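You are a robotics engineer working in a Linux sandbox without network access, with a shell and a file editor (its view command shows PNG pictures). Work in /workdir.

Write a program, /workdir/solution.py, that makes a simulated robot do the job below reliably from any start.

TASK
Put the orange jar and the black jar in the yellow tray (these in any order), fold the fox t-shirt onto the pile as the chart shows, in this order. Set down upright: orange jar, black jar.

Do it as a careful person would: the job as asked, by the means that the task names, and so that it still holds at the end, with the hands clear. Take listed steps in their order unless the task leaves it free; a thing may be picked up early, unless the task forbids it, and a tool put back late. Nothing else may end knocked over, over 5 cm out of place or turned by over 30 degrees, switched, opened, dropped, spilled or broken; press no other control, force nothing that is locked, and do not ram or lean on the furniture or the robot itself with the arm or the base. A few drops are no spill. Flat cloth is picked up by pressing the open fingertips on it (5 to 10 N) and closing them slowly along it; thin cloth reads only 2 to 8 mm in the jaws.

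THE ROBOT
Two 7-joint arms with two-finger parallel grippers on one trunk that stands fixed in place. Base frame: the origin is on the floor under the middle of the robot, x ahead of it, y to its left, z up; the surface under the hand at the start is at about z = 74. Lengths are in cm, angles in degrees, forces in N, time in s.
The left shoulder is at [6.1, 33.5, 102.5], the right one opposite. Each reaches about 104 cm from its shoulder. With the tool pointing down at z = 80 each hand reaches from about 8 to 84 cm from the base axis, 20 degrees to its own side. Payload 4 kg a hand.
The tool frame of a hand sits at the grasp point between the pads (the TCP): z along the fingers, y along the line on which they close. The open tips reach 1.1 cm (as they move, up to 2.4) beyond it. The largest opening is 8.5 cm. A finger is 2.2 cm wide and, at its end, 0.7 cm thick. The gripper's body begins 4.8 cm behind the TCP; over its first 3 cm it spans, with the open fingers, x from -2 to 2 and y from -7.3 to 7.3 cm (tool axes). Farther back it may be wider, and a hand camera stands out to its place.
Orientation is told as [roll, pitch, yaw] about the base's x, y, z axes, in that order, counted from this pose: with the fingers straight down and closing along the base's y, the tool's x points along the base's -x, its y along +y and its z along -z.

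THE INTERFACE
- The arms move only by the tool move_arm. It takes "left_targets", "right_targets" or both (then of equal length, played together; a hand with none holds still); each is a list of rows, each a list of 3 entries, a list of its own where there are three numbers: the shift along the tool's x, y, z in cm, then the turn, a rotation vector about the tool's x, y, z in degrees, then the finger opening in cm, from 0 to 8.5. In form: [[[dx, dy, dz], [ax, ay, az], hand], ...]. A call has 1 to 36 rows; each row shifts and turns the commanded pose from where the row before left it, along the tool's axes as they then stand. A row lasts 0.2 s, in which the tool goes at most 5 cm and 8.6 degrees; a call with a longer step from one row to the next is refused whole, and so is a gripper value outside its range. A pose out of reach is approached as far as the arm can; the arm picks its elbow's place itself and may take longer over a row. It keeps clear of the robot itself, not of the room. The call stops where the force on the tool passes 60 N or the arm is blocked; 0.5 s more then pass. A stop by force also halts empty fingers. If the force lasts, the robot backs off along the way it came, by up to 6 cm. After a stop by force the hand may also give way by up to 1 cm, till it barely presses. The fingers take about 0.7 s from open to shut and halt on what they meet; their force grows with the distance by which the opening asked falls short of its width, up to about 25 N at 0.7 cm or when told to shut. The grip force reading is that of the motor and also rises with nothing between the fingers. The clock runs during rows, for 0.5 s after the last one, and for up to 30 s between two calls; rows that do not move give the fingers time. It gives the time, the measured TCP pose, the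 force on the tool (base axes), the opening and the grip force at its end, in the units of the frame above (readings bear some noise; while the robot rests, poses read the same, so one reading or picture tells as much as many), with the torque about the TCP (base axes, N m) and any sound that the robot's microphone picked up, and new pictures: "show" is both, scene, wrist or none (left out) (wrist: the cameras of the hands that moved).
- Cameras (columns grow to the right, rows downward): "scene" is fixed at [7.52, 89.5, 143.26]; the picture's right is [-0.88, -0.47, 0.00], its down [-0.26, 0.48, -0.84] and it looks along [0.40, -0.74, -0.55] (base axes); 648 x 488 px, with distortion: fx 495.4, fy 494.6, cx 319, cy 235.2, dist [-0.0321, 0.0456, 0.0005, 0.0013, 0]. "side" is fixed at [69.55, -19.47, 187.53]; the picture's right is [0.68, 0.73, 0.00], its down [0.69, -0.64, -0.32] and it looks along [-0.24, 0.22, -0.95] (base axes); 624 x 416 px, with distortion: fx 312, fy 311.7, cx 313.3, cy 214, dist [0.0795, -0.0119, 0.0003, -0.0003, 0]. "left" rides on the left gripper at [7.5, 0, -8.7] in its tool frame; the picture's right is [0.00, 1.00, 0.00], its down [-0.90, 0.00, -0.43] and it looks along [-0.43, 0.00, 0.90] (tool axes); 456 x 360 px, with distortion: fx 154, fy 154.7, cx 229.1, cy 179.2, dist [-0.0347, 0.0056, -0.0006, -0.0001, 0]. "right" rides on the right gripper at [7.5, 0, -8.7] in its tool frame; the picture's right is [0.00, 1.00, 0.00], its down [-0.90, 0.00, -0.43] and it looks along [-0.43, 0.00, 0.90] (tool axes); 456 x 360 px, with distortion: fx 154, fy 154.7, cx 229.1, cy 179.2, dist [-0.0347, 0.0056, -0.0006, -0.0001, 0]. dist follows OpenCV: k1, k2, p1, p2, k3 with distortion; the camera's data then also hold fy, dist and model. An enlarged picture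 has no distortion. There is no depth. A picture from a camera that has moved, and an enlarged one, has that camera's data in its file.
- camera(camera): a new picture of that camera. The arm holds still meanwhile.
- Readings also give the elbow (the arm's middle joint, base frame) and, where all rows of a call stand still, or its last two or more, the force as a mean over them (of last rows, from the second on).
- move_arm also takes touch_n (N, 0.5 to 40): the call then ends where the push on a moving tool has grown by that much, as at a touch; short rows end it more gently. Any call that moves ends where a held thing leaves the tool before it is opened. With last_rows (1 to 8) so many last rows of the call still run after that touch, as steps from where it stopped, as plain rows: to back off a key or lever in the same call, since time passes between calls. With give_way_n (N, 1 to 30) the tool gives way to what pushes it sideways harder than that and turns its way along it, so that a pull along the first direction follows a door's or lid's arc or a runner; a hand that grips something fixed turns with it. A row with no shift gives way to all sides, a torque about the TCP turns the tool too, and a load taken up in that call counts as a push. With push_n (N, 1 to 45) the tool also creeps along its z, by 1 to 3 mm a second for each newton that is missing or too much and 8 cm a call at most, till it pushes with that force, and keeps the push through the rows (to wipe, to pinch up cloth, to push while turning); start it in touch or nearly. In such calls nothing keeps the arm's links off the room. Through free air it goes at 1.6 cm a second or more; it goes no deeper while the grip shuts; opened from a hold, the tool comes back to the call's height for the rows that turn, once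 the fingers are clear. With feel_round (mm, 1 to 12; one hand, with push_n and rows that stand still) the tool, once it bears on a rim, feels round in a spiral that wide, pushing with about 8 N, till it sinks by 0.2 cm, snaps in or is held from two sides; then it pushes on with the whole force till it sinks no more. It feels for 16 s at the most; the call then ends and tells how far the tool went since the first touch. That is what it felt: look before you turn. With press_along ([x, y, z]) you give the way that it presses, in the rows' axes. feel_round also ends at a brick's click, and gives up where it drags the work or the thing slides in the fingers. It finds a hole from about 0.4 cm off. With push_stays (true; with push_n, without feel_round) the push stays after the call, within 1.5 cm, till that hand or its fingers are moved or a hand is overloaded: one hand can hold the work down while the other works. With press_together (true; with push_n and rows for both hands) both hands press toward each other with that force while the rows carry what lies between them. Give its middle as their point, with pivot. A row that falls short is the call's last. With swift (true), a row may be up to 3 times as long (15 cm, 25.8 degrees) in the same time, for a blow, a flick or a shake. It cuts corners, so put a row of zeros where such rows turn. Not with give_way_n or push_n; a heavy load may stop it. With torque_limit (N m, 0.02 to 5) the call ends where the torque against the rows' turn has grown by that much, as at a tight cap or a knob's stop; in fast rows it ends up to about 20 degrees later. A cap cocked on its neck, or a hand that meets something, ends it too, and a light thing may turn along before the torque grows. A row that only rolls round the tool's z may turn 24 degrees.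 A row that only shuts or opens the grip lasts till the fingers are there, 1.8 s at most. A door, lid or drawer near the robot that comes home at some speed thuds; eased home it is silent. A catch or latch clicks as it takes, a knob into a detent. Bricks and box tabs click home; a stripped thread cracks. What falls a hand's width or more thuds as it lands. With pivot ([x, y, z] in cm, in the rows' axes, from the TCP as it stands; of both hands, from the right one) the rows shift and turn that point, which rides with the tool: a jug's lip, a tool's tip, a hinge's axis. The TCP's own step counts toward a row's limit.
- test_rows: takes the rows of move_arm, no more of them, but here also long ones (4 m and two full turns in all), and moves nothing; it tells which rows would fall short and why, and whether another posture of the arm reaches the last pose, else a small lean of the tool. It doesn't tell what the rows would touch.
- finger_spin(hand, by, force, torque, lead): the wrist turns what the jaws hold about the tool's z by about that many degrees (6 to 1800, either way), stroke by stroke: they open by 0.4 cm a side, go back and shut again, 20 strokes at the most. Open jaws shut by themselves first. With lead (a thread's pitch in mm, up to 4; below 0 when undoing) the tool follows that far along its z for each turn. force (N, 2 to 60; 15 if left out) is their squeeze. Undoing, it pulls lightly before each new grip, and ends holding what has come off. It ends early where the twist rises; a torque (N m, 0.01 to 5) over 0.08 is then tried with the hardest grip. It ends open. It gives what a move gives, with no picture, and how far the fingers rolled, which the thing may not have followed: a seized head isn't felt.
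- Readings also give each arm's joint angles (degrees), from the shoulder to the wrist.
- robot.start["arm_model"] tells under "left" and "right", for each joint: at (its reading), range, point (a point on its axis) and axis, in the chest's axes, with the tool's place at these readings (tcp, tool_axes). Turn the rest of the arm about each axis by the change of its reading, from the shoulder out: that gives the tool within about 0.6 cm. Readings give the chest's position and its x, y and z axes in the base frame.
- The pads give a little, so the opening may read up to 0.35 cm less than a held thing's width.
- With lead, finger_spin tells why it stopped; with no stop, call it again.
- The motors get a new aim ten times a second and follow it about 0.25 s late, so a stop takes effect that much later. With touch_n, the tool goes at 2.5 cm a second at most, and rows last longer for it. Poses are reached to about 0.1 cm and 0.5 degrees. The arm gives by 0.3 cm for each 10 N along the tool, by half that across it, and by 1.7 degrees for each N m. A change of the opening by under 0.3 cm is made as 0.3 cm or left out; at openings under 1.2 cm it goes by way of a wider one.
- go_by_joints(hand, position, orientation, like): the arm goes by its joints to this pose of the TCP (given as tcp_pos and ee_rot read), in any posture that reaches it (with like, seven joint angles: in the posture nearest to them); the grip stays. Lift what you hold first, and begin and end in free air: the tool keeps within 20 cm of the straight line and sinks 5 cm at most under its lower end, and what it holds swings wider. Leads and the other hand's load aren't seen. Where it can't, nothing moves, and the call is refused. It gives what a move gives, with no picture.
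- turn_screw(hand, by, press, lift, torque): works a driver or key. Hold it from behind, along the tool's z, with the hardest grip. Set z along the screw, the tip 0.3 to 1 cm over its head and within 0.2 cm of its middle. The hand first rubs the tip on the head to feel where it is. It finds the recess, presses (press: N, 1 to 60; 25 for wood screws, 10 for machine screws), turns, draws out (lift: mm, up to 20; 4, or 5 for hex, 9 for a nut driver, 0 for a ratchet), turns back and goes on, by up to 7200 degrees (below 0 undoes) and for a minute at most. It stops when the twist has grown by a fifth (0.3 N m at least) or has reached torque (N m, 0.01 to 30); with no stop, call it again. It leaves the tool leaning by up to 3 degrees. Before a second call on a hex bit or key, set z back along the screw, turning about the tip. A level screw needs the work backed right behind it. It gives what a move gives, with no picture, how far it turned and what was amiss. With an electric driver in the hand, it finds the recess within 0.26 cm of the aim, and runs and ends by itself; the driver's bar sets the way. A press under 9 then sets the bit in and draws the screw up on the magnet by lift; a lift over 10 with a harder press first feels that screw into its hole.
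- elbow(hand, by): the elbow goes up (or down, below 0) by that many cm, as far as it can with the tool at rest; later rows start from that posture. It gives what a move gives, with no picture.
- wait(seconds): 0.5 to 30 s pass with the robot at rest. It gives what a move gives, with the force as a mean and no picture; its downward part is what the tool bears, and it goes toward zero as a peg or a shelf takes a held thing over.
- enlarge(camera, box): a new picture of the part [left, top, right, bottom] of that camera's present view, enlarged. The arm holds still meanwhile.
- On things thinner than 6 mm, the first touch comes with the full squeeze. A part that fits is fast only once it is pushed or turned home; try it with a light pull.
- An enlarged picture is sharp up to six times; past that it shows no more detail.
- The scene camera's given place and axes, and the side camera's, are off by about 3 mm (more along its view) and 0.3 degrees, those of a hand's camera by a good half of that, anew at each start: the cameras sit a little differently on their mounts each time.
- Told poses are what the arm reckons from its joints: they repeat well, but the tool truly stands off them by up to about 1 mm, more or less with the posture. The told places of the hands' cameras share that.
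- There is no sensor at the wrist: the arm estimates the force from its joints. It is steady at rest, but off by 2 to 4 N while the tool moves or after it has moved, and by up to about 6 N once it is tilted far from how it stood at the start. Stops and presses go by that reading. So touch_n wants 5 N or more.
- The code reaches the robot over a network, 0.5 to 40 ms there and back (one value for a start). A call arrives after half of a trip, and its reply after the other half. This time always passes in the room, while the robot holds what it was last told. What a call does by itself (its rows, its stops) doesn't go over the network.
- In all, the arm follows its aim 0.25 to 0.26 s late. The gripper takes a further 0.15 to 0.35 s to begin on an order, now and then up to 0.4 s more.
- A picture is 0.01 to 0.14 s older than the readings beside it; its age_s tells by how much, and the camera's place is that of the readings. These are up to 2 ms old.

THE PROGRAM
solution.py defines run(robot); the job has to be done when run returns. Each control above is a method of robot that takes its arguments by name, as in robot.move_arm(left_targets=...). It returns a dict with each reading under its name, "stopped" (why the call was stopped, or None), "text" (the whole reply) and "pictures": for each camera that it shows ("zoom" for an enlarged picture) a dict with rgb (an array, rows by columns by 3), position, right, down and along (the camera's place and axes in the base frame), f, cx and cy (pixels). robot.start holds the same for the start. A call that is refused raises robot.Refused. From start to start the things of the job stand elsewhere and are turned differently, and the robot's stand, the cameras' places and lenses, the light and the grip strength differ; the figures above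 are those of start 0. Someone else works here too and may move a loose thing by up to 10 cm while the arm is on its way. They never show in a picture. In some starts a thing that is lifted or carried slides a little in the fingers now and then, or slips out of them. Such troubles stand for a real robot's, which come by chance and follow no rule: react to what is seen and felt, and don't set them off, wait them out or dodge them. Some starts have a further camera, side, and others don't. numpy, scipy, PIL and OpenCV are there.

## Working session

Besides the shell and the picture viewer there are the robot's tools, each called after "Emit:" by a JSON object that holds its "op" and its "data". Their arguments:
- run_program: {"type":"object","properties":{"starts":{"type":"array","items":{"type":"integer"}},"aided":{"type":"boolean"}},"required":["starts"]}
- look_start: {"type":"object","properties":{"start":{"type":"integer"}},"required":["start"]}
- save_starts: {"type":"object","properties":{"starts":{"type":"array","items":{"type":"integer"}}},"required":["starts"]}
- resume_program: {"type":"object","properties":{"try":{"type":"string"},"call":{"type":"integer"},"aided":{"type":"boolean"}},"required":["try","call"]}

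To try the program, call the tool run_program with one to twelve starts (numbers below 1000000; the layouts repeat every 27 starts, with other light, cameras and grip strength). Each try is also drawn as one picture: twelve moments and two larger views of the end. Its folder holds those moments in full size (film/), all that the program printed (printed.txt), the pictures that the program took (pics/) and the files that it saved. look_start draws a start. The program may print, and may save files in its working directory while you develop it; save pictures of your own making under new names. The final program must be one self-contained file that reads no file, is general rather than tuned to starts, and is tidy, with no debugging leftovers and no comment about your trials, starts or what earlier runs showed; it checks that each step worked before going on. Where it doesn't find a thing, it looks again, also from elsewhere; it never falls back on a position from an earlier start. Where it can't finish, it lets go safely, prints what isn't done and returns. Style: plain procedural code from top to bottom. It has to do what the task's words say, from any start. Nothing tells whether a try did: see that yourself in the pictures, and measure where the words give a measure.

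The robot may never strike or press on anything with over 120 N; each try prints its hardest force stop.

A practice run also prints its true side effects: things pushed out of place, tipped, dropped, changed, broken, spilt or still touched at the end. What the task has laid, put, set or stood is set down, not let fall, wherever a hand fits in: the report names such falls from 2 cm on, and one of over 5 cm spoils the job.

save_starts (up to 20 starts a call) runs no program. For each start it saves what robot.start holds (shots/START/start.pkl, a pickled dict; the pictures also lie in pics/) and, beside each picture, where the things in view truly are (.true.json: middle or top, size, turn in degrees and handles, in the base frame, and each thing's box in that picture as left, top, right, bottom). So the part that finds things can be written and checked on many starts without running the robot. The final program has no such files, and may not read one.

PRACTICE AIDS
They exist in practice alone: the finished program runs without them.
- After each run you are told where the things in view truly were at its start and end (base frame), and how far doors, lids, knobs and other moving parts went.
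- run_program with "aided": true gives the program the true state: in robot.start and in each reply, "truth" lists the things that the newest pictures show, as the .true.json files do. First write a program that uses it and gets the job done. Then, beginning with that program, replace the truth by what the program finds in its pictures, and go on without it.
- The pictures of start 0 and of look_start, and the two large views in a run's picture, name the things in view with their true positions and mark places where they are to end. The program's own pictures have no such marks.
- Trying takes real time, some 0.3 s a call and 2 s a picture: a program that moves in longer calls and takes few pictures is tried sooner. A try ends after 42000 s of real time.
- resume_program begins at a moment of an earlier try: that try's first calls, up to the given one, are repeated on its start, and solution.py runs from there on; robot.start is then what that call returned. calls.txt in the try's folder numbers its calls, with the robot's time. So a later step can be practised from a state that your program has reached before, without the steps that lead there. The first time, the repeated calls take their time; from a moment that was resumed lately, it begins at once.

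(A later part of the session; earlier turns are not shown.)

```bash
cd /workdir && cat src/c_room.py src/d_jars.py
```

```text
# ---------------------------------------------------------------- the things on the table

JAR_WIDTH, JAR_HEIGHT = 4.1, 5.3
TRAY_LENGTH, TRAY_WIDTH, TRAY_RIM, TRAY_FLOOR = 15.0, 9.5, 2.5, 0.4
PILE_LENGTH, PILE_WIDTH, PILE_HEIGHT = 22.9, 18.9, 4.2
CHART_WIDTH, CHART_DEPTH, CHART_HEIGHT = 42.0, 19.3, 26.5
PRINT_ON_PILE = (3.5, -0.55, -12.5)


def on_table():
    return MAP_XY[..., 0] > state["edge"] + 0.4


def find_edge(views):
    """The x of the table's near edge."""
    edges = []
    for view in views:
        near = np.abs(MAP_XY[0, :, 1] - view["position"][1]) < 8
        table = mask_of(view, "table")[:200, near].mean(1)
        edges.append(MAP_XY[np.argmin(np.cumsum(table - 0.2)), 0, 0])
    return float(max(edges))


def find_wall(view):
    """The y of the wall beyond the pile, from the dark line along its foot; close by the pile if none shows."""
    rows = np.abs(MAP_XY[:, 0, 0] - state["edge"] - 42) < 22
    profile = ndimage.gaussian_filter1d(np.percentile(to_map(view, 0, view["light"])[rows], 65, axis=0), 2)
    beyond = state["pile"][1] - MAP_XY[0, :, 1]
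    dips = (ndimage.grey_closing(profile, 25) - profile) * (beyond > 14) * (beyond < 50)
    return float(MAP_XY[0, np.argmax(dips), 1] + 0.5 if dips.max() > 0.03 else state["pile"][1] - 17)


def find_tray(view):
    for blob in blobs(grown(grown(mask_of(view, "yellow", TRAY_RIM) & on_table(), 0.6), -0.6), 35):
        frame, length, width = box_around(MAP_XY[blob])
        if abs(length - TRAY_LENGTH) < 2.5 and abs(width - TRAY_WIDTH) < 2.5:
            return frame
    return None


def find_pile(view):
    """The frame of the pile's top shirt, pointing to its collar, from the fox printed on it."""
    teal = mask_of(view, "teal", PILE_HEIGHT)
    warm = mask_of(view, "warm", PILE_HEIGHT) & on_table()
    for blob in blobs(grown(grown(warm, 0.8), -0.8), 25):
        fox = drawn(hull_of(MAP_XY[blob]))
        ring = grown(fox, 2.5) & ~grown(fox, 1)
        if area_of(fox) > 130 or teal[ring].mean() < 0.7 or not mask_of(view, "seen", PILE_HEIGHT)[ring].all():
            continue
        points = MAP_XY[blobs(grown(fox, 1.0) & ~teal, 0)[0]].astype(float)
        centre = points.mean(0)
        axis = np.linalg.eigh(np.cov(points.T))[1][:, 1]
        band = np.array([[along, side] for along in (10.5, 11.5) for side in range(-6, 7)])
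        ahead, behind = (sample(teal.astype(np.float32), to_world([*centre, bearing(way)], band)).mean()
                         for way in (axis, -axis))
        angle = bearing(axis if ahead - behind + 0.5 * axis[0] > 0 else -axis) + PRINT_ON_PILE[2]
        return np.array([*to_world([*centre, angle], PRINT_ON_PILE[:2]), angle])
    return None


def pile_cover(view):
    return hidden_by(view, rectangle(state["pile"], PILE_LENGTH + 2.6, PILE_WIDTH + 3.4), PILE_HEIGHT)


def find_chart(view, taken):
    """The frame at the middle of the chart's foot, pointing to its back, from its lowest line of print."""
    light = view["light"]
    paper = cv2.morphologyEx(light, cv2.MORPH_CLOSE, np.ones((7, 7), np.uint8))
    marks = to_map(view, 0, (paper - light) / (paper + 0.05) * (paper > 0.6)) > 0.17
    marks &= (MAP_XY[..., 0] > state["edge"] + 35) & ~taken & grown(mask_of(view, "seen"), -1.5)
    clusters = blobs(grown(marks, 3), 500)
    if not clusters:
        return None
    points = MAP_XY[clusters[0] & marks]
    hull = hull_of(points)
    sides = np.roll(hull, -1, 0) - hull
    front = np.argmin(sides[:, 1] + 0.5 * np.abs(sides[:, 0]))
    frame = np.array([*hull[front], bearing(sides[front]) + 90])
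    local = to_local(frame, points)
    row = local[local[:, 0] < 3, 1]
    if abs(np.ptp(row) - CHART_WIDTH) > 16:
        return None
    return np.array([*to_world(frame, [-0.5, row.max() - CHART_WIDTH / 2]), frame[2]])


def clearance(points, radii=0.0):
    """How far balls at these points stay from the pile, the tray with the jars, the chart and the wall."""
    points = np.asarray(points, float)
    height = points[..., 2] - TABLE

    def from_block(local, length, width, top):
        gaps = np.stack([np.abs(local[..., 0]) - length / 2, np.abs(local[..., 1]) - width / 2, height - top])
        return np.linalg.norm(np.maximum(gaps, 0), axis=0) + np.minimum(gaps.max(0), 0)

    pile = from_block(to_local(state["pile"], points), PILE_LENGTH + 2, PILE_WIDTH + 2, PILE_HEIGHT)
    tray = from_block(to_local(state["tray"], points), TRAY_LENGTH, TRAY_WIDTH, JAR_HEIGHT + TRAY_FLOOR)
    local = to_local(state["chart"], points)
    chart = from_block(local - [CHART_DEPTH / 2, 0], CHART_DEPTH, CHART_WIDTH, CHART_HEIGHT)
    chart = np.maximum(chart, 0.4 * height - 0.92 * local[..., 0])
    return np.min([pile, tray, chart, points[..., 1] - state.get("wall", -np.inf)], 0) - radii


def hand_balls(pose):
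    """Balls that cover a hand, its camera and its wrist."""
    half = pose[6] / 2
    balls = [[0, 0, -10, 4.5], [0, 0, -17, 4.8], [0, 0, -24, 4.8], [0, 0, -31, 6], [7.5, 0, -10, 3], [-5, 0, -10.5, 2.8]]
    for side in (-1, 1):
        balls += [[0, side * (half + 0.3), 1.4, 1.2], [0, side * (half + 1.5), -2.5, 1.8],
                  [0, side * 5.2, -6.3, 2.2], [6, side * 3, -16, 2.5]]
    balls = np.array(balls)
    return pose[:3] + balls[:, :3] @ tool_axes(pose).T, balls[:, 3]


def arm_balls(hand, pose):
    """Balls that cover a whole arm, with its elbow up."""
    line = wrist_of(pose) - SHOULDER[hand]
    span = norm(line)
    ahead = min(UPPER_ARM, (span ** 2 + UPPER_ARM ** 2 - FOREARM ** 2) / (2 * span))
    up = np.cross(line / span, np.append(unit(bearing(line) + 90), 0))
    elbow = SHOULDER[hand] + ahead * line / span + np.sqrt(UPPER_ARM ** 2 - ahead ** 2) * up
    links = np.vstack([np.linspace(SHOULDER[hand], elbow, 7), np.linspace(elbow, wrist_of(pose), 6)[1:-1]])
    centres, radii = hand_balls(pose)
    return np.vstack([centres, links]), np.append(radii, np.full(len(links), 5.5))


def gap_between(one, other):
    return float((np.linalg.norm(one[0][:, None] - other[0], axis=2) - one[1][:, None] - other[1]).min())


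def awkwardness(hand, pose):
    """A cost for a pose: near things, near the end of the wrist's roll, cramped or out of reach."""
    roll = abs(pose[3] - outward(hand, wrist_of(pose)))
    room = clearance(*hand_balls(pose)).min()
    cramp = 29 - norm((wrist_of(pose) - SHOULDER[hand])[:2])
    return 3 * max(0, 2 - room) ** 2 + max(0, roll - 145) ** 2 / 60 + max(0, cramp) ** 2 / 4 + 10 * max(0, strain(hand, pose))


def overhead(hand, centre, distance, heading=0.0, lean=(0, 0)):
    """The pose from which a hand's camera looks at a place, leaning outward as much as the arm needs."""
    for extra in range(0, 60, 2):
        pose = np.array([0, 0, 0, heading, *(lean + extra * unit(outward(hand, centre))), 8.5])
        pose[:3] = at(centre, 0) - tool_axes(pose) @ [7.5 - 0.05 * distance, 0, distance - 8.7]
        if strain(hand, pose) <= 0 and ("chart" not in state or clearance(*hand_balls(pose)).min() > 3):
            break
    return pose


def aside(hand, centre):
    """A pose in which a hand leaves room for the other one's work at a place."""
    side = np.sign(SHOULDER[hand][1])
    point = at([50, side * max(18, side * centre[1] + 34)], 28)
    return make_pose(hand, point, np.clip(pose_of(hand)[3], -70, 70), pose_of(hand)[6])


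def look_down(hand, centre, distance, radius=None, heading=0.0, lean=(0, 0)):
    travel({hand: overhead(hand, centre, distance, heading, lean), other_than(hand): aside(other_than(hand), centre)})
    return look(hand) if radius is None else look(hand, centre, radius)


def survey_front():
    """Finds the table's edge, the tray and the pile."""
    for hand in HANDS:
        go_upright(hand, make_pose(hand, at([48, 0.6 * SHOULDER[hand][1]], 37), 90, 8.5))
    for lean in (12, 34, -12, 24, 0):
        travel({"left": make_pose("left", at([46, 20 + lean / 3], 40), 90, 8.5, (0, lean)),
                "right": make_pose("right", at([46, -22 - lean / 3], 40), 90, 8.5, (0, -lean))})
        views = [look(hand) for hand in HANDS]
        state.setdefault("edge", find_edge(views))
        for name, find in (("tray", find_tray), ("pile", find_pile)):
            frames = [frame for frame in map(find, views) if frame is not None]
            if frames:
                state.setdefault(name, frames[0])
        if "tray" in state and "pile" in state:
            return
    raise Unfinished("the tray or the pile was not found")


def look_at_pile():
    """Renews the pile's place from close above."""
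    for distance in (44, 54):
        pile = find_pile(look_down("right", state["pile"][:2] + [3, 0], distance, 0.55 * distance, heading=90))
        log("PILE", pile)  #DBG
        if pile is not None and norm(pile[:2] - state["pile"][:2]) < 15:
            state["pile"] = pile
            return


def chart_cover(view):
    foot = rectangle([*to_world(state["chart"], [CHART_DEPTH / 2, 0]), state["chart"][2]], CHART_DEPTH, CHART_WIDTH)
    top = to_world(state["chart"], [[13, CHART_WIDTH / 2], [13, -CHART_WIDTH / 2]])
    eye = np.asarray(view["position"])
    top = eye[:2] + (top - eye[:2]) * (eye[2] - TABLE) / max(eye[2] - TABLE - CHART_HEIGHT, 5)
    return drawn(hull_of(np.vstack([foot, top])))


def survey_back():
    """Finds the chart and the crumpled shirt."""
    between = (state["tray"][1] + state["pile"][1]) / 2
    for ahead, across in ((52, -18), (58, -10), (48, -26)):
        centre = np.array([state["edge"] + ahead, between + across])
        travel({"left": aside("left", centre), "right": overhead("right", centre, 57, 0, (20, 0))})
        view = look("right", centre + [8, -across], 38)
        tray = hidden_by(view, rectangle(state["tray"], TRAY_LENGTH, TRAY_WIDTH), JAR_HEIGHT)
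        cloth = np.any([drawn(outline_of(blob)) for blob in blobs(mask_of(view, "teal"), 1)] + [tray], 0)
        chart = find_chart(view, grown(cloth, 2))
        if chart is None:
            continue
        state["chart"] = chart
        view = look("right")
        heaps = blobs(mask_of(view, "teal") & ~pile_cover(view) & ~chart_cover(view), 120)
        if heaps:
            far = MAP_XY[heaps[0]].mean(0).astype(float)
            state["shirt"] = far + 0.1 * (view["position"][:2] - far)
            state["wall"] = find_wall(view)
            log("WALL", state["wall"])  #DBG
            log("SURVEY", *[x for k in ("edge", "tray", "pile", "chart", "shirt") for x in (k, state[k])])  #DBG
            return
    raise Unfinished("the chart or the shirt was not found")


# ---------------------------------------------------------------- the jars

JARS = {"black jar": ("dark", 0.45), "orange jar": ("orange", 0.3)}
JAR_GRIP = 3.5


def outline_contrast(layer, outline, normals):
    """How much higher a map layer is just inside than just outside each of these outlines."""
    steps = sample(layer, outline - 0.3 * normals) - sample(layer, outline + 0.3 * normals)
    return np.sort(np.sign(steps) * np.sqrt(np.abs(steps)))[..., :-7].mean(-1)


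def jar_outline(view, place, axis):
    """Points and normals round the patch of table that a jar hides: standing, or lying along the bearing given."""
    along = np.array([0.0, 0.0, 1.0]) if axis is None else np.append(unit(axis), 0)
    across = np.append(unit((axis or 0) + 90), 0)
    ring = unit(np.arange(0, 360, 20)).T @ np.array([across, np.cross(along, across)]) * (JAR_WIDTH / 2 - 0.05)
    middle = at(place, (JAR_HEIGHT if axis is None else JAR_WIDTH) / 2 + TRAY_FLOOR * in_tray(place))
    rays = np.vstack([middle + ring + end * along * JAR_HEIGHT / 2 for end in (-1, 1)]) - view["position"]
    hull = hull_of(view["position"][:2] + rays[:, :2] * (TABLE - view["position"][2]) / rays[:, 2:])
    points = evenly_round(hull, 28)
    tangents = np.roll(points, -1, 0) - np.roll(points, 1, 0)
    return points, tangents[:, ::-1] * [1, -1] / np.linalg.norm(tangents, axis=1, keepdims=True)


def find_jar(view, name):
    """The middle of a jar on the table or in the tray, and the bearing along which it lies (None if it stands)."""
    colour, least = JARS[name]
    plain = np.median(view[colour][view["table"] > 0]) if view["table"].max() > 0 else 0
    table = mask_of(view, "seen") & on_table()
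    layer = np.where(table, to_map(view, 0, view[colour]), plain).astype(np.float32)
    free = grown(table, -2) & (to_local(state["chart"], MAP_XY)[..., 0] < 0) & ~pile_cover(view)
    free &= ~grown(grown(mask_of(view, "teal", JAR_HEIGHT / 2), -1.0), 3)
    spot = (cv2.GaussianBlur(layer, (0, 0), 7) - cv2.GaussianBlur(layer, (0, 0), 12)) * free * grown(layer > 0, 1.5)

    def fitted(place, axis):
        for step, count in ((0.4, 9), (0.1, 7)):
            shifts = step * (np.indices((count, count)).reshape(2, -1).T - count // 2)
            outline, normals = jar_outline(view, place, axis)
            contrast = outline_contrast(layer, outline + shifts[:, None], normals)
            place = place + shifts[contrast >= contrast.max() - 0.01].mean(0)
        return contrast.max(), place, axis

    peaks = (spot > 0) & (spot == cv2.dilate(spot, np.ones((9, 9))))
    guesses = MAP_XY[peaks][np.argsort(-spot[peaks])[:5]].astype(float)
    guesses += (view["position"][:2] - guesses) * JAR_HEIGHT / 2 / (view["position"][2] - TABLE)
    fits = [fitted(guess, axis) for guess in guesses for axis in [None, *range(0, 180, 10)]]
    contrast, place, axis = max(fits, key=lambda fit: fit[0], default=(0, None, None))
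    log("   jar", name, place, axis, contrast, sorted(round(float(f[0]), 2) for f in fits if (f[2] is None) != (axis is None))[-1:])  #DBG
    return (place, axis) if contrast > least else (None, None)


def in_tray(places, margin=-1.0):
    return np.all(np.abs(to_local(state["tray"], places)) - margin < [TRAY_LENGTH / 2, TRAY_WIDTH / 2], -1)


def look_for_jars(hand):
    """Where the jars are, and which of them seem to lie on their side; the tray's place is renewed too."""
    places, tipped = {}, {}
    middle = np.array([state["edge"] + 24, state["tray"][1]])
    for shift, distance in (((0, 0), 44), ((0, -16), 48), ((0, 16), 48), ((12, 0), 48), ((0, -32), 48), ((0, 32), 48)):
        view = look_down(hand, middle + shift, distance, 30, heading=90)
        tray = find_tray(view)
        if tray is not None:
            state["tray"] = tray
        for name in JARS.keys() - places.keys():
            place, axis = find_jar(view, name)
            if place is not None:
                places[name], tipped[name] = place, axis is not None
        if len(places) == len(JARS):
            break
    log("JARS", {k: np.round(v, 1).tolist() for k, v in places.items()}, tipped, state["tray"])  #DBG
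    return places, tipped


def jar_heading(hand, place, others):
    """A heading at which the open fingers pass the other jar and the tray's rim."""
    def cost(heading):
        fingers = np.array([place + side * unit(heading + 90) for side in (-6, -4, 4, 6)])
        room = [np.linalg.norm(fingers - other, axis=1).min() - JAR_WIDTH / 2 for other in others]
        rim = np.abs(to_local(state["tray"], fingers[1:3])) - [TRAY_LENGTH / 2, TRAY_WIDTH / 2]
        return abs(heading - outward(hand, place)) / 200 - min(room + [np.abs(rim.max(1)).min(), 4])

    return min(outward(hand, place) + np.arange(-90, 91, 10), key=cost)


def holds_jar(hand):
    return JAR_WIDTH - 0.8 < width_of(hand) < JAR_WIDTH + 0.4


def let_go_and_rise(hand, opening=6.0):
    opened = changed(pose_of(hand), opening=opening)
    move({hand: opened})
    move({hand: changed(opened, (0, 0, max(0, TABLE + 13 - opened[2])))}, pace=3)


def grip_jar(hand, place, heading, height, opening):
    move({hand: make_pose(hand, at(place, 8.5), heading, opening)})
    if move({hand: make_pose(hand, at(place, height + TRAY_FLOOR * in_tray(place)), heading, opening)}, pace=1, touch_n=12):
        move({hand: changed(pose_of(hand), opening=0)})
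        if holds_jar(hand):
            return True
    let_go_and_rise(hand, opening)
    return False


def pick_jar(hand, name, place, others):
    for _ in range(4):
        heading = jar_heading(hand, place, others)
        travel({hand: make_pose(hand, at(place - 1.5 * unit(heading), 11), heading, 7.5)})
        seen, axis = find_jar(look(hand), name)
        if seen is None or axis is not None:
            return False
        moved, place = norm(seen - place), seen
        if moved < 1.2:
            break
    return grip_jar(hand, place, heading, JAR_GRIP, 7.5)


def lid_bearing(view, name, place, axis):
    """The bearing of a lying jar's lid, which is its wider end."""
    across = np.arange(-3, 3, 0.02)
    widths = []
    for end in (1, -1):
        points = [[at(to_world([*place, axis], [end * along, side]), JAR_WIDTH / 2) for side in across] for along in (1.6, 1.8, 2.0)]
        profile = cv2.remap(view[JARS[name][0]], project(view, points).astype(np.float32), None, cv2.INTER_LINEAR).mean(0)
        slope = ndimage.gaussian_filter1d(profile, 3, order=1)
        widths.append(across[np.argmin(slope * (across > 1.6))] - across[np.argmax(slope * (across < -1.6))])
    log("   lid", axis, np.array(widths))  #DBG
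    return axis if widths[0] > widths[1] else axis + 180


def stand_jar_up(hand, name, place, others):
    """Lays a tipped jar across the arm's reach on a free spot, takes it aslant and turns it onto its foot.

    Returns False if a close look shows that the jar is standing after all.
    """
    view = look_down(hand, place, 24, 8, outward(hand, place) + 90, -15 * unit(outward(hand, place)))
    place, axis = find_jar(view, name)
    if axis is None:
        return place is None
    heading = outward(hand, place) + 45 + wrap(axis - outward(hand, place) - 45, 180)
    lid_side = np.sign(unit(lid_bearing(view, name, place, axis)) @ unit(heading))
    spots = [SHOULDER[hand][:2] + reach * unit(angle) for reach in (38, 44, 50) for angle in range(-60, 31, 10)]
    spot = max(spots, key=lambda spot: -0.05 * norm(spot - place) + min(
        [16, clearance(at(spot, 0)), 2 * (spot[0] - state["edge"])] + [norm(spot - other) - 2 for other in others]))
    if not grip_jar(hand, place, heading, 2.6, 6.5):
        return True
    across = outward(hand, spot) + 90
    lean = unit(across) * (-40 if lid_side > 0 else 50)
    steps = [([make_pose(hand, at(place, 9), heading, 0), make_pose(hand, at(spot, 9), across, 0),
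               make_pose(hand, at(spot, 4), across, 0)], {"pace": 3}),
             (make_pose(hand, at(spot, 2.6), across, 0), {"pace": 0.4, "touch_n": 7}),
             ([make_pose(hand, at(spot, 2.6), across, 5.2), make_pose(hand, at(spot, 2.75), across, 5.2, lean / 2),
               make_pose(hand, at(spot, 2.6), across, 5.2, lean), make_pose(hand, at(spot, 2.6), across, 0, lean)], {}),
             ([make_pose(hand, at(spot, 5), across, 0, lean),
               make_pose(hand, at(spot, 5), across, 0, lean + 90 * lid_side * unit(across))], {"pace": 2}),
             (make_pose(hand, at(spot, 2.6), across, 0, lean + 90 * lid_side * unit(across)), {"pace": 0.4, "touch_n": 7})]
    for way, options in steps:
        if holds_jar(hand):
            move({hand: way}, **options)
    let_go_and_rise(hand, 7.5)
    return True


def free_slot(place, others):
    """The end of the tray that is farther from a jar in it, or else from the jar that is still to come."""
    slots = to_world(state["tray"], [[-3.3, 0], [3.3, 0]])
    return max(slots, key=lambda slot: norm(slot - others[0]) if others else -norm(slot - place))


def slide_in_fingers(hand, view, name):
    """How far the held jar has slid down, from where the far edge of its lid shows."""
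    pose = measured_pose(hand)
    slides = np.arange(-0.6, 4, 0.1)
    edge = np.array([[[-JAR_WIDTH / 2, side, JAR_GRIP - JAR_HEIGHT + slide] for slide in slides] for side in (-0.4, 0, 0.4)])
    pixels = project(view, pose[:3] + edge @ tool_axes(pose).T).astype(np.float32)
    profile = cv2.remap(view["whole"][JARS[name][0]], pixels, None, cv2.INTER_LINEAR).mean(0)
    return max(0.0, slides[np.argmax(profile > (profile.min() + profile.max()) / 2)] - 0.3)


def place_jar(hand, name, others):
    """Carries the held jar low over the tray's rim and sets it down; False if it got lost on the way."""
    start = pose_of(hand)
    way = np.linspace(start[:2], free_slot(start[:2], others), 40)
    crowded = any(np.linalg.norm(way - other, axis=1).min() < 8 and not in_tray(other) for other in others)
    height = JAR_GRIP + (JAR_HEIGHT if crowded else TRAY_RIM) + 2.4
    before_rim = way[max(0, np.argmax(in_tray(way, 5)) - 1)]
    move({hand: [make_pose(hand, at(place, height), start[3], 0) for place in (start, before_rim)]}, pace=[2, 3])
    slide = slide_in_fingers(hand, look(hand), name)
    for _ in range(4):
        slot = free_slot(start[:2], others)
        heading = outward(hand, slot) + wrap(state["tray"][2] - outward(hand, slot), 180)
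        if abs(wrap(bearing(state["tray"][:2] - slot) - outward(hand, slot))) < 150:
            heading = bearing(state["tray"][:2] - slot)
        if holds_jar(hand):
            move({hand: [make_pose(hand, at(pose_of(hand), height + slide), pose_of(hand)[3], 0),
                         make_pose(hand, at(slot - 4 * unit(heading), height + slide), heading, 0)]}, pace=3)
        if not holds_jar(hand):
            let_go_and_rise(hand, 7.5)
            return False
        view = look(hand)
        tray, slide = find_tray(view), slide_in_fingers(hand, view, name)
        log("TRAY", tray, "slide", slide)  #DBG
        if tray is None:
            height = min(height + 7, 24)
            continue
        moved = norm(tray[:2] - state["tray"][:2])
        state["tray"] = tray
        if moved < 1.2:
            break
    slot = free_slot(start[:2], others)
    move({hand: [make_pose(hand, at(place, level + slide), heading, 0)
                 for place, level in ((pose_of(hand), height), (slot, height), (slot, 7.5))]}, pace=3)
    if holds_jar(hand):
        move({hand: make_pose(hand, at(slot, JAR_GRIP + TRAY_FLOOR - 0.3), heading, 0)}, pace=0.4, touch_n=7)
    held = holds_jar(hand)
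    let_go_and_rise(hand, 5.6)
    return held


def put_jars_in_tray():
    """Returns the jars that do not stand in the tray in the end."""
    hand = "left" if state["tray"][1] > -8 else "right"
    for _ in range(12):
        places, tipped = look_for_jars(hand)
        waiting = [name for name in places if tipped[name] or not in_tray(places[name])]
        if not waiting:
            break
        name = min(waiting, key=lambda jar: norm(places[jar] - state["tray"][:2]))
        others = [place for other, place in places.items() if other != name]
        if tipped[name] and stand_jar_up(hand, name, places[name], others):
            continue
        if not in_tray(places[name]) and pick_jar(hand, name, places[name], others):
            place_jar(hand, name, others)
    return [name for name in JARS if name not in places or name in waiting]
```

```bash
cd /workdir && cat src/e_cloth.py src/f_spread.py
```

```text
# ---------------------------------------------------------------- handling cloth

def level_pose(hand, point, heading, opening, lean=0.0):
    """A pose with both fingertips on the table at the point, leaning along its heading more if the reach needs it."""
    sign = np.sign(unit(heading) @ unit(outward(hand, point)) + 1e-6)
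    for extra in range(0, 49, 4):
        pose = tips_at(np.array([*point, 0, heading, *((lean + sign * extra) * unit(heading)), opening]), 0)
        if strain(hand, pose) <= 0:
            break
    return pose


def grip_choices(hand, point, closing, opening, leeway=30.0, turn=0.0, camera_side=None, target=None):
    """Costs and poses of pinches at a point that close about along a bearing and leave room to turn after, best first."""
    choices = []
    for heading in closing + 90 + np.arange(0, 360, 15):
        for lean in (0, -14, 14):
            pose = level_pose(hand, point, outward(hand, point) + wrap(heading - outward(hand, point)), opening, lean)
            roll = pose[3] + turn - outward(hand, point if target is None else target)
            cost = awkwardness(hand, pose) + (norm(pose[4:6]) / 18) ** 2 + (wrap(heading - 90 - closing, 180) / leeway) ** 2
            cost += max(0, abs(roll) - 135) ** 2 / 300 + abs(roll) / 300
            if camera_side is not None:
                cost += 1.5 * (1 - unit(heading) @ unit(camera_side))
            choices.append((cost, pose))
    return sorted(choices, key=lambda choice: choice[0])


def grip_pair(wishes, orders=(HANDS, HANDS[::-1])):
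    """The hands and poses for two pinches at once, with the arms clear of each other there and at the targets."""
    pairs = []
    for hands in orders:
        sides = [[(cost, pose, arm_balls(hand, pose),
                   arm_balls(hand, held_pose(hand, at(wish.get("target", wish["point"]), 3), pose[3], pose[4:6])))
                  for cost, pose in grip_choices(hand, **wish)[:28]] for hand, wish in zip(hands, wishes)]
        for one in sides[0]:
            for other in sides[1]:
                gap = min(gap_between(one[2], other[2]), gap_between(one[3], other[3]))
                pairs.append((one[0] + other[0] + max(0, 5 - gap) ** 2 / 2, dict(zip(hands, (one[1], other[1]))), gap))
    best = min(pairs, key=lambda pair: pair[0])
    log("  pair", best[0], best[2], *[x for item in best[1].items() for x in item])  #DBG
    return best[1]


def held_pose(hand, point, heading, lean=(0, 0)):
    """A pose for a hand that holds cloth: the wrist keeps its winding and stays short of its stops."""
    pose = make_pose(hand, point, heading, 0, lean)
    centre = outward(hand, wrist_of(pose))
    pose[3] = np.clip(heading, centre - 165, centre + 165)
    return pose


def hover(grips, height=8.0):
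    ways = {}
    for hand, grip in grips.items():
        high = max(min(pose_of(hand)[2] - TABLE, 20), height)
        ways[hand] = [changed(held_pose(hand, at(grip, level), grip[3], grip[4:6]), opening=grip[6]) for level in (high, height)]
    return travel(ways)


def holds_cloth(hands):
    return all(width_of(hand) > 0.09 for hand in hands)


def pinch(grips, level=0.0):
    """Presses the open fingertips on the cloth and closes them along it."""
    press = 0.15
    if not move({hand: [tips_at(grip, level + 1.5), tips_at(grip, level - press)] for hand, grip in grips.items()},
                pace=[4, 0.9]):
        return False
    move({hand: tips_at(changed(grip, opening=0), level - press) for hand, grip in grips.items()})
    return holds_cloth(grips)


def release(hands, opening=4.0, rise=8.0):
    move({hand: [changed(pose_of(hand), opening=opening), changed(pose_of(hand), (0, 0, rise), opening)] for hand in hands}, pace=3)


def shirt_in(view, height=0.2):
    """The part of the table that the shirt covers in a view."""
    tray = hidden_by(view, rectangle(state["tray"], TRAY_LENGTH, TRAY_WIDTH), JAR_HEIGHT + 1)
    cloth = mask_of(view, "teal", height) | (mask_of(view, "warm", height) & on_table() & ~grown(tray, 1.5))
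    parts = blobs(grown(grown(cloth & ~pile_cover(view) & ~chart_cover(view), 0.2), -0.2), 40)
    if not parts:
        return np.zeros(MAP_SHAPE, bool)
    return grown(grown(drawn(outline_of(parts[0])), -0.4), 0.4)


def look_at_shirt(distance=58.0):
    """A view of the whole shirt, with its mask and outline."""
    centre = state["shirt"]
    for attempt in range(5):
        hand = "left" if centre[1] > 12 else "right"
        view = look_down(hand, centre, distance, 0.6 * distance if attempt == 0 else None)
        mask = shirt_in(view)
        if area_of(mask) > 100:
            outline = outline_of(mask).astype(float)
            centre = state["shirt"] = (outline.min(0) + outline.max(0)) / 2
            if attempt >= 2 or mask_of(view, "seen")[grown(mask, 0.8)].all():
                return {**view, "mask": mask, "outline": outline}
        else:
            centre = np.array([state["edge"] + 32, np.interp(attempt, [0, 3], [state["pile"][1], state["tray"][1]])])
        distance = min(distance + 6, 64)
    raise Unfinished("the shirt was lost from sight")


def corner_toward(outline, direction, inset):
    """The point just inside the outline's outermost corner along a bearing, and the bearing into the cloth."""
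    tip = np.argmax(outline @ unit(direction))
    sides = [outline[(tip + step) % len(outline)] - outline[tip] for step in (18, -18)]
    inward = bearing(sides[0] / norm(sides[0]) - sides[1] / norm(sides[1])) + 90
    return outline[tip] + inset * unit(inward), inward


def long_axis(outline):
    """The bearing of an outline's longest chord, from its right end to its left."""
    hull = hull_of(outline)
    chords = (hull[:, None] - hull).reshape(-1, 2)
    return 110 + wrap(bearing(max(chords, key=norm)) - 110, 180)


# ---------------------------------------------------------------- spreading the shirt
# The shirt's frame lies in its middle and points from the collar to the hem.

SHIRT_LENGTH = 44.0
FLAT_HALF = np.array([[22, 15.6], [-3.8, 16.4], [-3, 20], [-11.5, 23], [-17.8, 15], [-22, 5.6]])
SHAKEN_HALF = np.array([[20, 18], [-2, 18], [-3, 25], [-14, 25]])


def choose_place(half_outline, leeway):
    """The frame for an outline that leaves most room around it, with its far corners in reach of both hands."""
    outline = np.vstack([half_outline, half_outline[::-1] * [1, -1]])
    rim = np.linspace(outline, np.roll(outline, -1, 0), 4, endpoint=False).reshape(-1, 2)

    def cost(frame):
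        points = to_world(frame, np.vstack([rim, rim / 2]) + [0, 1])
        room = clearance(np.column_stack([points, np.full(len(points), TABLE + 2)]))
        reach = max(norm(corner - SHOULDER[hand][:2]) for corner in to_world(frame, outline[[0, -1]]) for hand in HANDS)
        return (np.sum(np.maximum(0, 9 - room) ** 3) / 30 + 4 * max(0, state["edge"] + 3 - points[:, 0].min()) ** 2
                + max(0, reach - 84) ** 2 / leeway ** 2 * 4 + (frame[2] / leeway) ** 2 + abs(frame[1]) / 20 + (frame[0] - 52) ** 2 / 100)

    between = (state["tray"][1] + state["pile"][1]) / 2
    best = np.array([state["edge"] + 27, between, 0])
    for steps in ([3, 4, 8], [1, 1.3, 3], [0.3, 0.4, 1]):
        best = min(best + steps * (np.indices((7, 7, 7)).reshape(3, -1).T - 3), key=cost)
    return best


def drag_into_reach(view):
    """Pulls the shirt's left end out of the heap with the right hand, to where the left hand can take it."""
    point, inward = corner_toward(view["outline"], long_axis(view["outline"]) - 12, 1.5)
    grip = grip_choices("right", point, inward + 90, 4.0, 60, camera_side=inward + 180)[0][1]
    straight = outward("left", point) + 180

    def cost(pull):
        room = clearance([at(point + share * pull, 2) for share in (0.4, 0.7, 1)])
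        return (np.sum(np.maximum(0, [6, 7, 8] - room) ** 2) + awkwardness("right", changed(grip, [*pull, 1]))
                + max(0, norm(point + pull - SHOULDER["left"][:2]) - 83) ** 2 / 20
                + (wrap(bearing(pull) - straight) / 25) ** 2 + (norm(pull) - 20) ** 2 / 80)

    pull = min((far * unit(straight + turn) for far in range(16, 40, 2) for turn in range(-60, 41, 5)), key=cost)
    log("DRAG", point, pull, wrap(bearing(pull) - straight), cost(pull), clearance(at(point + pull, 2)))  #DBG
    if hover({"right": grip}) and pinch({"right": grip}):
        move({"right": [held_pose("right", at(point + share * pull, height), grip[3])
                        for share, height in ((0.15, 7), (0.85, 7), (1, 2.9))]}, pace=4)
    release(["right"])
    state["shirt"] = state["shirt"] + pull / 2


def hang_and_lay(wishes, work, length, end, direction, span):
    """Lifts the shirt by two corners, pulls it taut and draws it onto the table, to end that far along the workplace."""
    points = np.array([wish["point"] for wish in wishes])
    turn = wrap(work[2] + 90 - bearing(points[0] - points[1]))
    grips = grip_pair([{**wish, "turn": turn} for wish in wishes], [HANDS])
    if not (hover(grips) and pinch(grips)):
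        release(HANDS)
        return False

    def both(stations):
        return {hand: [held_pose(hand, at(middle + side * apart / 2 * unit(work[2] + 90 - (1 - share) * turn), height),
                                 grips[hand][3] + share * turn) for middle, height, apart, share in stations]
                for hand, side in zip(HANDS, (1, -1))}

    middle, apart = points.mean(0), norm(points[0] - points[1])
    start = to_world(work, [end - direction * (length + 3), 0])
    high = max(length + 9, 45)
    move(both([(middle, 9, apart, 0), (middle + 0.2 * (work[:2] - middle), high, apart, 0.5), (start, high, span[0], 1)]))
    move(both([(start, high, span[1], 1)]), pace=0.5, touch_n=6)
    apart = norm(measured_pose("left")[:3] - measured_pose("right")[:3]) * 0.97
    log("APART", apart)  #DBG
    watch("hang", at(start, high - 18), cams=("scene",))  #DBG
    move(both([(to_world(work, [end - direction * back, 0]), height, apart, 1)
               for back, height in ((length + 2, length + 4), (length / 2, length / 2 + 1), (4, 5), (0, 2.9))]), pace=4)
    release(HANDS)
    state["shirt"] = work[:2]
    return True
```

```bash
cd /workdir && cat src/g_fold.py dev/e13.py dev/dbg.py dev/res.py dev/build.py
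```

```text
# ---------------------------------------------------------------- folding the shirt

FOLD_LINE = 9.2


def fit_shirt(view, guess, half_widths):
    """The frame of the flat shirt from its outline, and how far hem, sides and shoulders are from where they should be.

    A side's half width is None while that side is not folded in.
    """
    parts = []
    for side, half in zip((1, -1), half_widths):
        corner, chest, shoulder = (15.6, 16.3, 12.5) if half is None else (half, half, half - 1)
        parts += [np.linspace(*np.array(ends) * [1, side], 8) for ends in (
            ([22, 1], [22, corner - 1]), ([21, corner], [-1, chest]), ([-21.8, 6], [-22 + 0.45 * (shoulder - 5.6), shoulder]))]
    parts = np.array(parts + [[[-20.7 - 1.2 * (across / 5.4) ** 2, across] for across in np.linspace(-5, 5, 8)]])
    distances = distances_to(view["mask"])

    def misses(values):
        skew = np.where(parts[..., :1] > 0, values[3], values[4])
        return sample(distances, to_world(values, parts + skew * parts[..., ::-1] * [1, 0]))

    fit = optimize.least_squares(lambda values: np.append(misses(values), 3 * values[3:]), [*guess, 0, 0],
                                 loss="soft_l1", f_scale=0.5, diff_step=None, x_scale=[1, 1, 3, 0.05, 0.05],
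                                 jac=lambda values: optimize.approx_fprime(
                                     values, lambda v: np.append(misses(v), 3 * v[3:]), [0.1, 0.1, 0.3, 0.005, 0.005]))
    return fit.x[:3], misses(fit.x)


def extent(outline, start, direction):
    """How far an outline reaches from a point along a bearing."""
    local = to_local([*start, direction], outline)
    return float(local[np.argmax(local[:, 0] - 100 * np.maximum(0, np.abs(local[:, 1]) - 0.2)), 0])


def wish(point, height, heading, lean=(0, 0), opening=0.0):
    """Like a pose, but with the place of the fingertips and their height above the table."""
    return np.array([*point, height, heading, *lean, opening], float)


def pose_for(wished):
    pose = tips_at(wished, wished[2])
    pose[:2] -= 2.3 * tool_axes(pose)[:2, 2]
    return pose


def troubles(hand, pose):
    """How much a pose is near things, near the end of the wrist's roll, cramped and strained."""
    wrist = wrist_of(pose)
    centres, radii = hand_balls(pose)
    room = min(clearance(centres, radii)[radii > 1.5].min(), (centres[:, 2] - radii)[radii > 2].min() - TABLE + 1)
    return np.maximum(0, [2 * (2 - room), (abs(pose[3] - outward(hand, wrist)) - 145) / 6,
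                          (29 - norm((wrist - SHOULDER[hand])[:2])) / 1.5, 3 * strain(hand, pose)])


def settle(wishes, leeway, guess):
    """Turns and leans the hands from what is wished, about as far as the leeway allows, till the arms are at ease.

    The leeway is in degrees: of the heading, of the lean along the heading and of the lean across it.
    """
    def poses(changes):
        return {hand: pose_for(wished + [0, 0, 0, turn, *to_world([0, 0, wished[3] + turn], lean), 0])
                for (hand, wished), (turn, *lean) in zip(wishes.items(), changes.reshape(-1, 3))}

    def misses(changes):
        arms = [arm_balls(hand, pose) for hand, pose in poses(changes).items()]
        crowding = max(0, 6 - gap_between(*arms)) if len(arms) == 2 else 0
        return np.hstack([((changes - 0.6 * guess).reshape(-1, 3) / leeway).ravel(), 1.2 * crowding,
                          *[troubles(hand, pose) for hand, pose in poses(changes).items()]])

    best = optimize.least_squares(misses, guess + 1, lambda changes: optimize.approx_fprime(changes, misses, 0.3),
                                  x_scale=10, ftol=0.01, max_nfev=25)
    return 2 * best.cost, poses(best.x), best.x


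def plan(courses, leeways):
    """The easiest way for the hands to follow these courses of wishes: poses for each hand.

    Either hand may take a course, with its camera on either side; a dict of courses fixes the hands.
    """
    if isinstance(courses, dict):
        shares = [courses]
    else:
        shares = [dict(zip(hands, courses)) for hands in (HANDS, HANDS[::-1])]
    options = []
    for share in shares:
        for flips in itertools.product((0, 180), repeat=len(share)):
            option, winding = {}, 0
            for (hand, course), flip in zip(share.items(), flips):
                rolls = np.array([wished[3] + flip - outward(hand, wished) for wished in course])
                middle = (rolls.min() + rolls.max()) / 2
                option[hand] = np.array(course) + [0, 0, 0, flip + wrap(middle) - middle, 0, 0, 0]
                winding += (wrap(middle) / 150) ** 2
            options.append([winding, option, [], np.zeros(3 * len(share))])
    while True:
        best = min(options, key=lambda option: option[0])
        cost, option, steps, changes = best
        if len(steps) == len(leeways):
            ways = {hand: np.array([step[hand] for step in steps]) for hand in option}
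            log_plan(cost, ways)  #DBG
            return ways
        more, poses, best[3] = settle({hand: course[len(steps)] for hand, course in option.items()}, leeways[len(steps)], changes)
        best[0] += more
        steps.append(poses)


PINCHING, CARRYING, STEADY, LAYING = (14, 14, 2), (30, 25, 25), (10, 14, 20), (14, 20, 15)


def pinch_edges(grips, inward):
    """Presses each hand's inner finger on the cloth and gathers the edge against it with the outer one."""
    press = V["press"]
    if not move({hand: [tips_at(grip, 3), tips_at(grip, 1.5), tips_at(grip, -press)] for hand, grip in grips.items()},
                pace=[4, 1.6, 0.9]):
        return False
    ways = {}
    for hand, grip in grips.items():
        closing = unit(grip[3] + 90) * np.sign(unit(grip[3] + 90) @ unit(inward))
        ways[hand] = [tips_at(changed(grip, [*(closing * (grip[6] - opening) / 2), 0], opening), -press)
                      for opening in (*np.linspace(grip[6], 1.3, int(grip[6] + 0.5))[1:], 0, 0)]
    move(ways)
    log("pinched")  #DBG
    return holds_cloth(grips)


def slide_off(hands, way, slide, opening):
    """Opens the hands a little and moves them on along a bearing, which strokes the held edge flat."""
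    move({hand: [changed(pose_of(hand), [*(far * unit(way)), up], opening)
                 for far, up in ((0, 0), (slide, 0), (slide + 1, 1.5), (slide + 1, 8))] for hand in hands}, pace=[1, 1.2, 2, 4])


def fold_side(view, frame, side):
    """Folds a side of the shirt in, with its sleeve."""
    inward = frame[2] - side * 90
    outline = to_local(frame, view["outline"]) * [1, side]
    hem = outline[np.argmax(outline @ [1, 0.7]), 0] - V["hemgrip"]
    sleeve = np.clip(outline[np.argmax(outline[:, 1] - 0.2 * np.abs(outline[:, 0] + 11)), 0], -12.5, -9)
    courses = []
    for along, line, lean in ((hem, V["hline"], V["lean"]), (sleeve, V["sline"], V["lean"] / 3)):
        across = np.mean([extent(outline, [along + step, 0], 90) for step in (-1, 0, 1)]) - V["bite"]
        flap = across - line
        course = [wish(to_world(frame, [along, side * (across + 1.7)]), 0, inward + 90, unit(inward), 3.4)]
        for share, rise, tilt in ((0.6, 0.45, 0.2), (0, 0.8, 0.5), (-0.6, 0.5, 0.8), (V["short"] / flap - 1, 0, 1)):
            course.append(wish(to_world(frame, [along, side * (line + share * flap)]), max(V["low"] + (0.5 if flap > 10 else 0), rise * flap),
                               inward + 90, -tilt * lean * unit(inward)))
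        courses.append(course)
    ways = plan(courses, [PINCHING] + [CARRYING] * 3 + [LAYING])
    grips = {hand: way[0] for hand, way in ways.items()}
    if not (hover(grips) and pinch_edges(grips, inward)):
        release(grips)
        return False
    done = move({hand: way[1:] for hand, way in ways.items()}, pace=2.5) and holds_cloth(ways)
    slide_off(HANDS, inward, V["bite"] + V["sslide"], V["slet"])
    return done


def fold_hem(view, frame):
    """Folds the hem up to the collar."""
    outline = to_local(frame, view["outline"])
    hem, shoulders = (np.array([extent(outline, [along, 0], 90), -extent(outline, [along, 0], -90)]) for along in (18.5, -15))
    half = max(np.ptp(hem) / 2 - 1.8, 5)
    collar = outline[:, 0].min() + V["hend"]
    courses = {}
    for hand, side in zip(HANDS, (1, -1)):
        across = hem.mean() + side * half
        first = np.array([extent(outline, [0, across], 0) - V["hbite"], across])
        last = np.array([collar + V["hbite"], shoulders.mean() + side * (half + V["hwide"])])
        lean = 14 * unit(frame[2] - side * 90)
        courses[hand] = [wish(to_world(frame, first + [1.8, 0]), 0, frame[2] + 90, lean - 2 * unit(frame[2]), 3.6)]
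        for share, rise in ((0.12, 0.38), (0.3, 0.72), (0.5, 0.92), (0.7, 0.76), (0.88, 0.42), (1, 0)):
            courses[hand].append(wish(to_world(frame, first + share * (last - first)),
                                      max(V["hlow"], rise * (first[0] - last[0]) / 2), frame[2] + 90, lean))
    ways = plan(courses, [PINCHING] + [STEADY] * 6)
    grips = {hand: way[0] for hand, way in ways.items()}
    if not (hover(grips) and pinch_edges(grips, frame[2] + 180)):
        release(grips)
        return False
    done = move({hand: way[1:] for hand, way in ways.items()}, pace=3.5) and holds_cloth(ways)
    slide_off(HANDS, frame[2] + 180, V["hbite"] + 0.8, 2.0)
    return done


def turning_courses(view, frame):
    """The hands' wishes for lifting the packet by its fold and drawing it over the pile's far edge, other side up.

    The hands lean from the start as they must at the pile, or the hanging packet would twist.
    """
    pile = state["pile"]
    outline = to_local(frame, view["outline"])
    fold = extent(outline, [0, 0], 0)
    sides = np.array([extent(outline, [fold - 3, 0], 90), -extent(outline, [fold - 3, 0], -90)])
    half = max(np.ptp(sides) / 2 - V["inset"], 4.5)
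    apart = 44 - 3.1 * half + V["toe"]
    farthest = make_pose("left", at(to_world(pile, [V["path"][1][0], half]), PILE_HEIGHT + V["path"][1][1]), 0, 0)
    room = to_world(pile, [[V["path"][1][0], -half], [-10, -half]])[:, 1].min() - state["wall"]
    leans = {"right": np.clip(1.8 * (room - 8.5), 0, apart)}
    leans["left"] = np.clip(max(farthest[4:6] @ unit(pile[2] - 90), 2 * apart - leans["right"]), apart, 58)
    log("PACKET", fold, outline[:, 0].min(), sides, *leans.values())  #DBG
    courses = {}
    for hand, side in zip(HANDS, (1, -1)):
        across = sides.mean() + side * half
        along = extent(outline, [0, across], 0) - V["tbite"]
        inward = unit(frame[2] - side * 90)
        courses[hand] = [wish(to_world(frame, [along - back, across]), height, frame[2] + 90, (leans[hand] - toe) * inward, opening)
                         for back, height, toe, opening in ((0, 0, V["toe"], V["topen"]), (1, 5, V["toe"], 0), (6, PILE_HEIGHT + 25, 0, 0))]
        courses[hand] += [wish(to_world(pile, [ahead, side * (half + V["twide"])]), PILE_HEIGHT + height, frame[2] + 90 + wrap(pile[2] - frame[2]),
                               leans[hand] * unit(pile[2] - side * 90)) for ahead, height in V["path"]]
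    return courses


def turn_onto_pile(view, frame):
    """Turns the packet over onto the pile."""
    ways = plan(turning_courses(view, frame), [(8, 5, 2)] + [(8, 5, 14)] * (2 + len(V["path"])))
    grips = {hand: way[0] for hand, way in ways.items()}
    if not (hover(grips) and pinch(grips)):
        release(grips)
        return False
    log("pinched")  #DBG
    move({hand: way[1:5] for hand, way in ways.items()}, pace=[3, 4, 4.8, 3])
    watch2("mid", 12, 18)  #DBG
    move({hand: way[5:6] for hand, way in ways.items()}, pace=V["tpace"])
    watch2("touch", 12, 18)  #DBG
    done = move({hand: way[6:] for hand, way in ways.items()}, pace=V["tpace"]) and holds_cloth(ways)
    slide_off(HANDS, state["pile"][2] + 180, V["tslide"], V["let"])
    return done


PB=[(17,25),(17,18.5),(7,18),(-2,11.5),(-7.5,5.3),(-9.6,2.2)]
PA=[(14,25),(14,20),(8,18.5),(-2,10.5),(-7.5,5),(-9.6,2.2)]
PC=[(19,25),(19,16.5),(11,13.5),(3,10),(-5,5),(-9.6,2.2)]
def setV(k):
    V.update(press=0.2,let=2.0,short=0.7,low=1.1,hemgrip=2.2,hline=[7.4,7.9][k%2],sline=[7.6,8.1][k%2],lean=15,bite=2.1,sslide=0.5,slet=1.8,hbite=2.0,hwide=0.2,hlow=1.8,hend=[0.3,0.3,2.3][k%3] if k>=6 else 0.3,
             inset=[2.4,2.4,4,4][k%4],toe=[0,12,12,0,12,0,0,12,0,12,12,0][k],path=[PB,PB,PB,PB,PC,PC,PC,PC,PB,PA,PA,PB][k],tpace=2.5,twide=0.1,tslide=3,tbite=1.3,topen=4)
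def spread():
    state['work']=choose_place(FLAT_HALF,6); first=choose_place(SHAKEN_HALF,10); log('WORK',state['work'],first); w=first[2]
    drag_into_reach(look_at_shirt(46))
    v=look_at_shirt(); ax=long_axis(v['outline'])
    cs=[corner_toward(v['outline'],a,1.7) for a in (ax,ax+183)]
    if not hang_and_lay([dict(point=p,closing=i+90,opening=3.8,leeway=60,camera_side=i+180) for p,i in cs],first,30,-11,-1,(39,46)): return
    v=look_at_shirt()
    cs=[corner_toward(v['outline'],w+a,2.6) for a in (38,-30)]
    return hang_and_lay([dict(point=p,closing=w+90,opening=3) for p,i in cs],state['work'],41,20,1,(24,31))
def run(robot):
    begin(robot); log_truth(robot.start); k=START()//27%12
    setV(k); log(V)
    try:
        survey_front(); look_at_pile(); survey_back(); put_jars_in_tray()
        if not spread(): return
        v=look_at_shirt(); f,m=fit_shirt(v,state['work'],(None,None)); log('FIT',f,np.abs(m).max(1).astype(float))
        if np.abs(m).mean()>1.2: return
        for side,hw in ((1,(8.5,None)),(-1,(8.5,8.5))):
            ok=fold_side(v,f,side) or fold_side(look_at_shirt(),f,side); log('OK',ok)
            v=look_at_shirt(); f,m=fit_shirt(v,f,hw); log('FIT',f,m.mean(1).astype(float))
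        log('OK',fold_hem(v,f) or fold_hem(look_at_shirt(),f))
        look_at_pile(); state['shirt']=to_world(f,[-11,0])
        log('OK',turn_onto_pile(look_at_shirt(44),f))
        look_down('right',state['pile'],44,20,90)
        stereo('pile',state['pile'],7); watch('end',at(state['pile'],5),13,cams=('scene',))
    except Exception as e:
        import traceback; log(traceback.format_exc()); print('EXC',e)
import time, pickle, os, re, sys
T0=time.time()
LOG=open('log.txt','a')
def START():
    return int(re.search(r'start(\d+)',os.getcwd()).group(1))
def log(*a):
    a=[np.round(x,2).tolist() if isinstance(x,(np.ndarray,np.floating,float)) else x for x in a]
    print(f"[{time.time()-T0:.0f}s t={state['reading']['t']}]",*a,file=LOG,flush=True)
def log_truth(r):
    for t in r.get('truth') or []:
        state.setdefault('truth',{})[t['name']]=t
        if t['name']=='fox t-shirt':
            s=str([t[k] for k in('own_corners','neck','lies_open','top_z') if k in t])
            if s!=state.get('lastt'): log('    TRUE',s)
            state['lastt']=s
def log_move(ways,track):
    r=state['reading']
    log('  mv',' | '.join(f"{h[0]} {np.round(track[h][-1],1).tolist()} err{np.round((measured_pose(h)-track[h][-1])[:6],1).tolist()} F{r[h+'_ft_force']} w{r[h+'_width']} j{[round(j) for j in r[h+'_joint angles']]}" for h in ways).replace(', ',','),'n',len(track[list(ways)[0]])-1,(r['stopped'] or '')[:90])
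    log_truth(r)
def save_pic(p,name):
    state['npic']=state.get('npic',0)+1
    name=f"p{state['npic']:02d}_{name}"
    if isinstance(p,dict):
        cv2.imwrite(name+'.jpg',p['rgb'][:,:,::-1]); pickle.dump(p,open(name+'.pkl','wb'))
    else: cv2.imwrite(name+'.png',p[:,:,::-1] if p.ndim==3 else p)
    log('  pic',name)
def snap(c,name,box=None):
    r=state['robot'].camera(camera=c) if box is None else state['robot'].enlarge(camera=c,box=[int(b) for b in box])
    p=r['pictures'][c if box is None else 'zoom']; log_truth(r); save_pic(p,name+'_'+c); return p
def watch(name,point,size=40,cams=('scene','side')):
    for c in cams:
        if c not in state.setdefault('fixedcam',{}): state['fixedcam'][c]=state['robot'].camera(camera=c)['pictures'][c]
        p=state['fixedcam'][c]; d=np.array(point)-p['position']; z=d@p['along']; H,W=p['rgb'].shape[:2]
        u=p['cx']+p['f']*(d@p['right'])/z; v=p['cy']+p['f']*(d@p['down'])/z; b=min(size*p['f']/z,H/2); a=b*W/H
        u=np.clip(u,a,W-a); v=np.clip(v,b,H-b)
        snap(c,name,[u-a,v-b,u+a,v+b])
def log_plan(cost,ways):
    n=len(list(ways.values())[0])
    gaps=[round(gap_between(*[arm_balls(h,w[i]) for h,w in ways.items()])) for i in range(n)] if len(ways)==2 else ''
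    log('PLAN',float(cost),'gaps',gaps,*[f"{h[0]} {np.round(w[0][[0,1,3,4,5]]).astype(int).tolist()}>{np.round(w[-1][[0,1,3,4,5]]).astype(int).tolist()} tr{np.round(np.max([troubles(h,p) for p in w],0)).astype(int).tolist()}".replace(', ',',') for h,w in ways.items()])
V={}
def stereo(name,c,height=2,radius=16):
    for dx in (-5,5):
        travel({'right':overhead('right',np.array(c[:2])+[dx,0],32+height,90),'left':aside('left',c)})
        p=aimed_picture('right',c,radius,height); p['hand']='right'; save_pic(p,'st_'+name)
def watch2(name,down=0,size=14):
    watch(name,(pose_of('left')[:3]+pose_of('right')[:3])/2-[0,0,2+down],size,cams=('scene',))
import glob
def resume(d):
    d='/workdir/runs/'+d; t=open(d+'/log.txt').read()
    m=re.search(r'SURVEY edge (\S+) tray (.*) pile (.*) chart (.*) shirt (.*)',t); state['edge']=float(m[1])
    for k,v in zip(('tray','pile','chart','shirt'),m.groups()[1:]): state[k]=np.array(eval(v))
    state['wall']=min(state['pile'][1]-17,state['shirt'][1]-20)
    m=re.search(r'WALL (\S+)',t)
    if m: state['wall']=float(m[1])
    log("SURVEY", *[x for k in ("edge", "tray", "pile", "chart", "shirt") for x in (k, state[k])])
    for f in sorted(glob.glob(d+'/p0[12]_*.pkl')):
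        p=pickle.load(open(f,'rb')); colours(p['hand'],p); save_pic(p,'survey')
    fits=[np.array(eval(x)) for x in re.findall(r'FIT (\[[^\]]*\])',t)]
    w=re.search(r'WORK (\[[^\]]*\])',t)
    if w: state['work']=np.array(eval(w[1])); state['shirt']=state['work'][:2]
    return fits
def tipshot(name,hands=HANDS,box=(153,150,305,270)):
    for h in hands: snap(h,name,box)
# usage: build.py dev/eN.py  -> solution.py (debug build), with a check for undefined names and V keys
import sys,glob,dis,builtins,re,types
s=''.join(open(f).read() for f in sorted(glob.glob('src/[a-z]_*.py'))+['dev/dbg.py']+sys.argv[1:])
code=compile(s,'solution.py','exec')
def walk(c):
    yield c
    for k in c.co_consts:
        if isinstance(k,types.CodeType): yield from walk(k)
have={i.argval for i in dis.get_instructions(code) if i.opname in('STORE_NAME','STORE_GLOBAL')}|set(dir(builtins))|{'__name__'}
miss={(c.co_name,i.argval) for c in walk(code) for i in dis.get_instructions(c) if i.opname in('LOAD_GLOBAL','LOAD_NAME') and i.argval not in have}
keys={k for k in re.findall(r'V\[["\'](\w+)',s) if not re.search(r'[(, ]'+k+'=',s[s.index('import time, pickle'):])}
assert not miss and not keys and 'run' in have,(miss,keys)
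open('solution.py','w').write(s); print('built',len(s.splitlines()))
```

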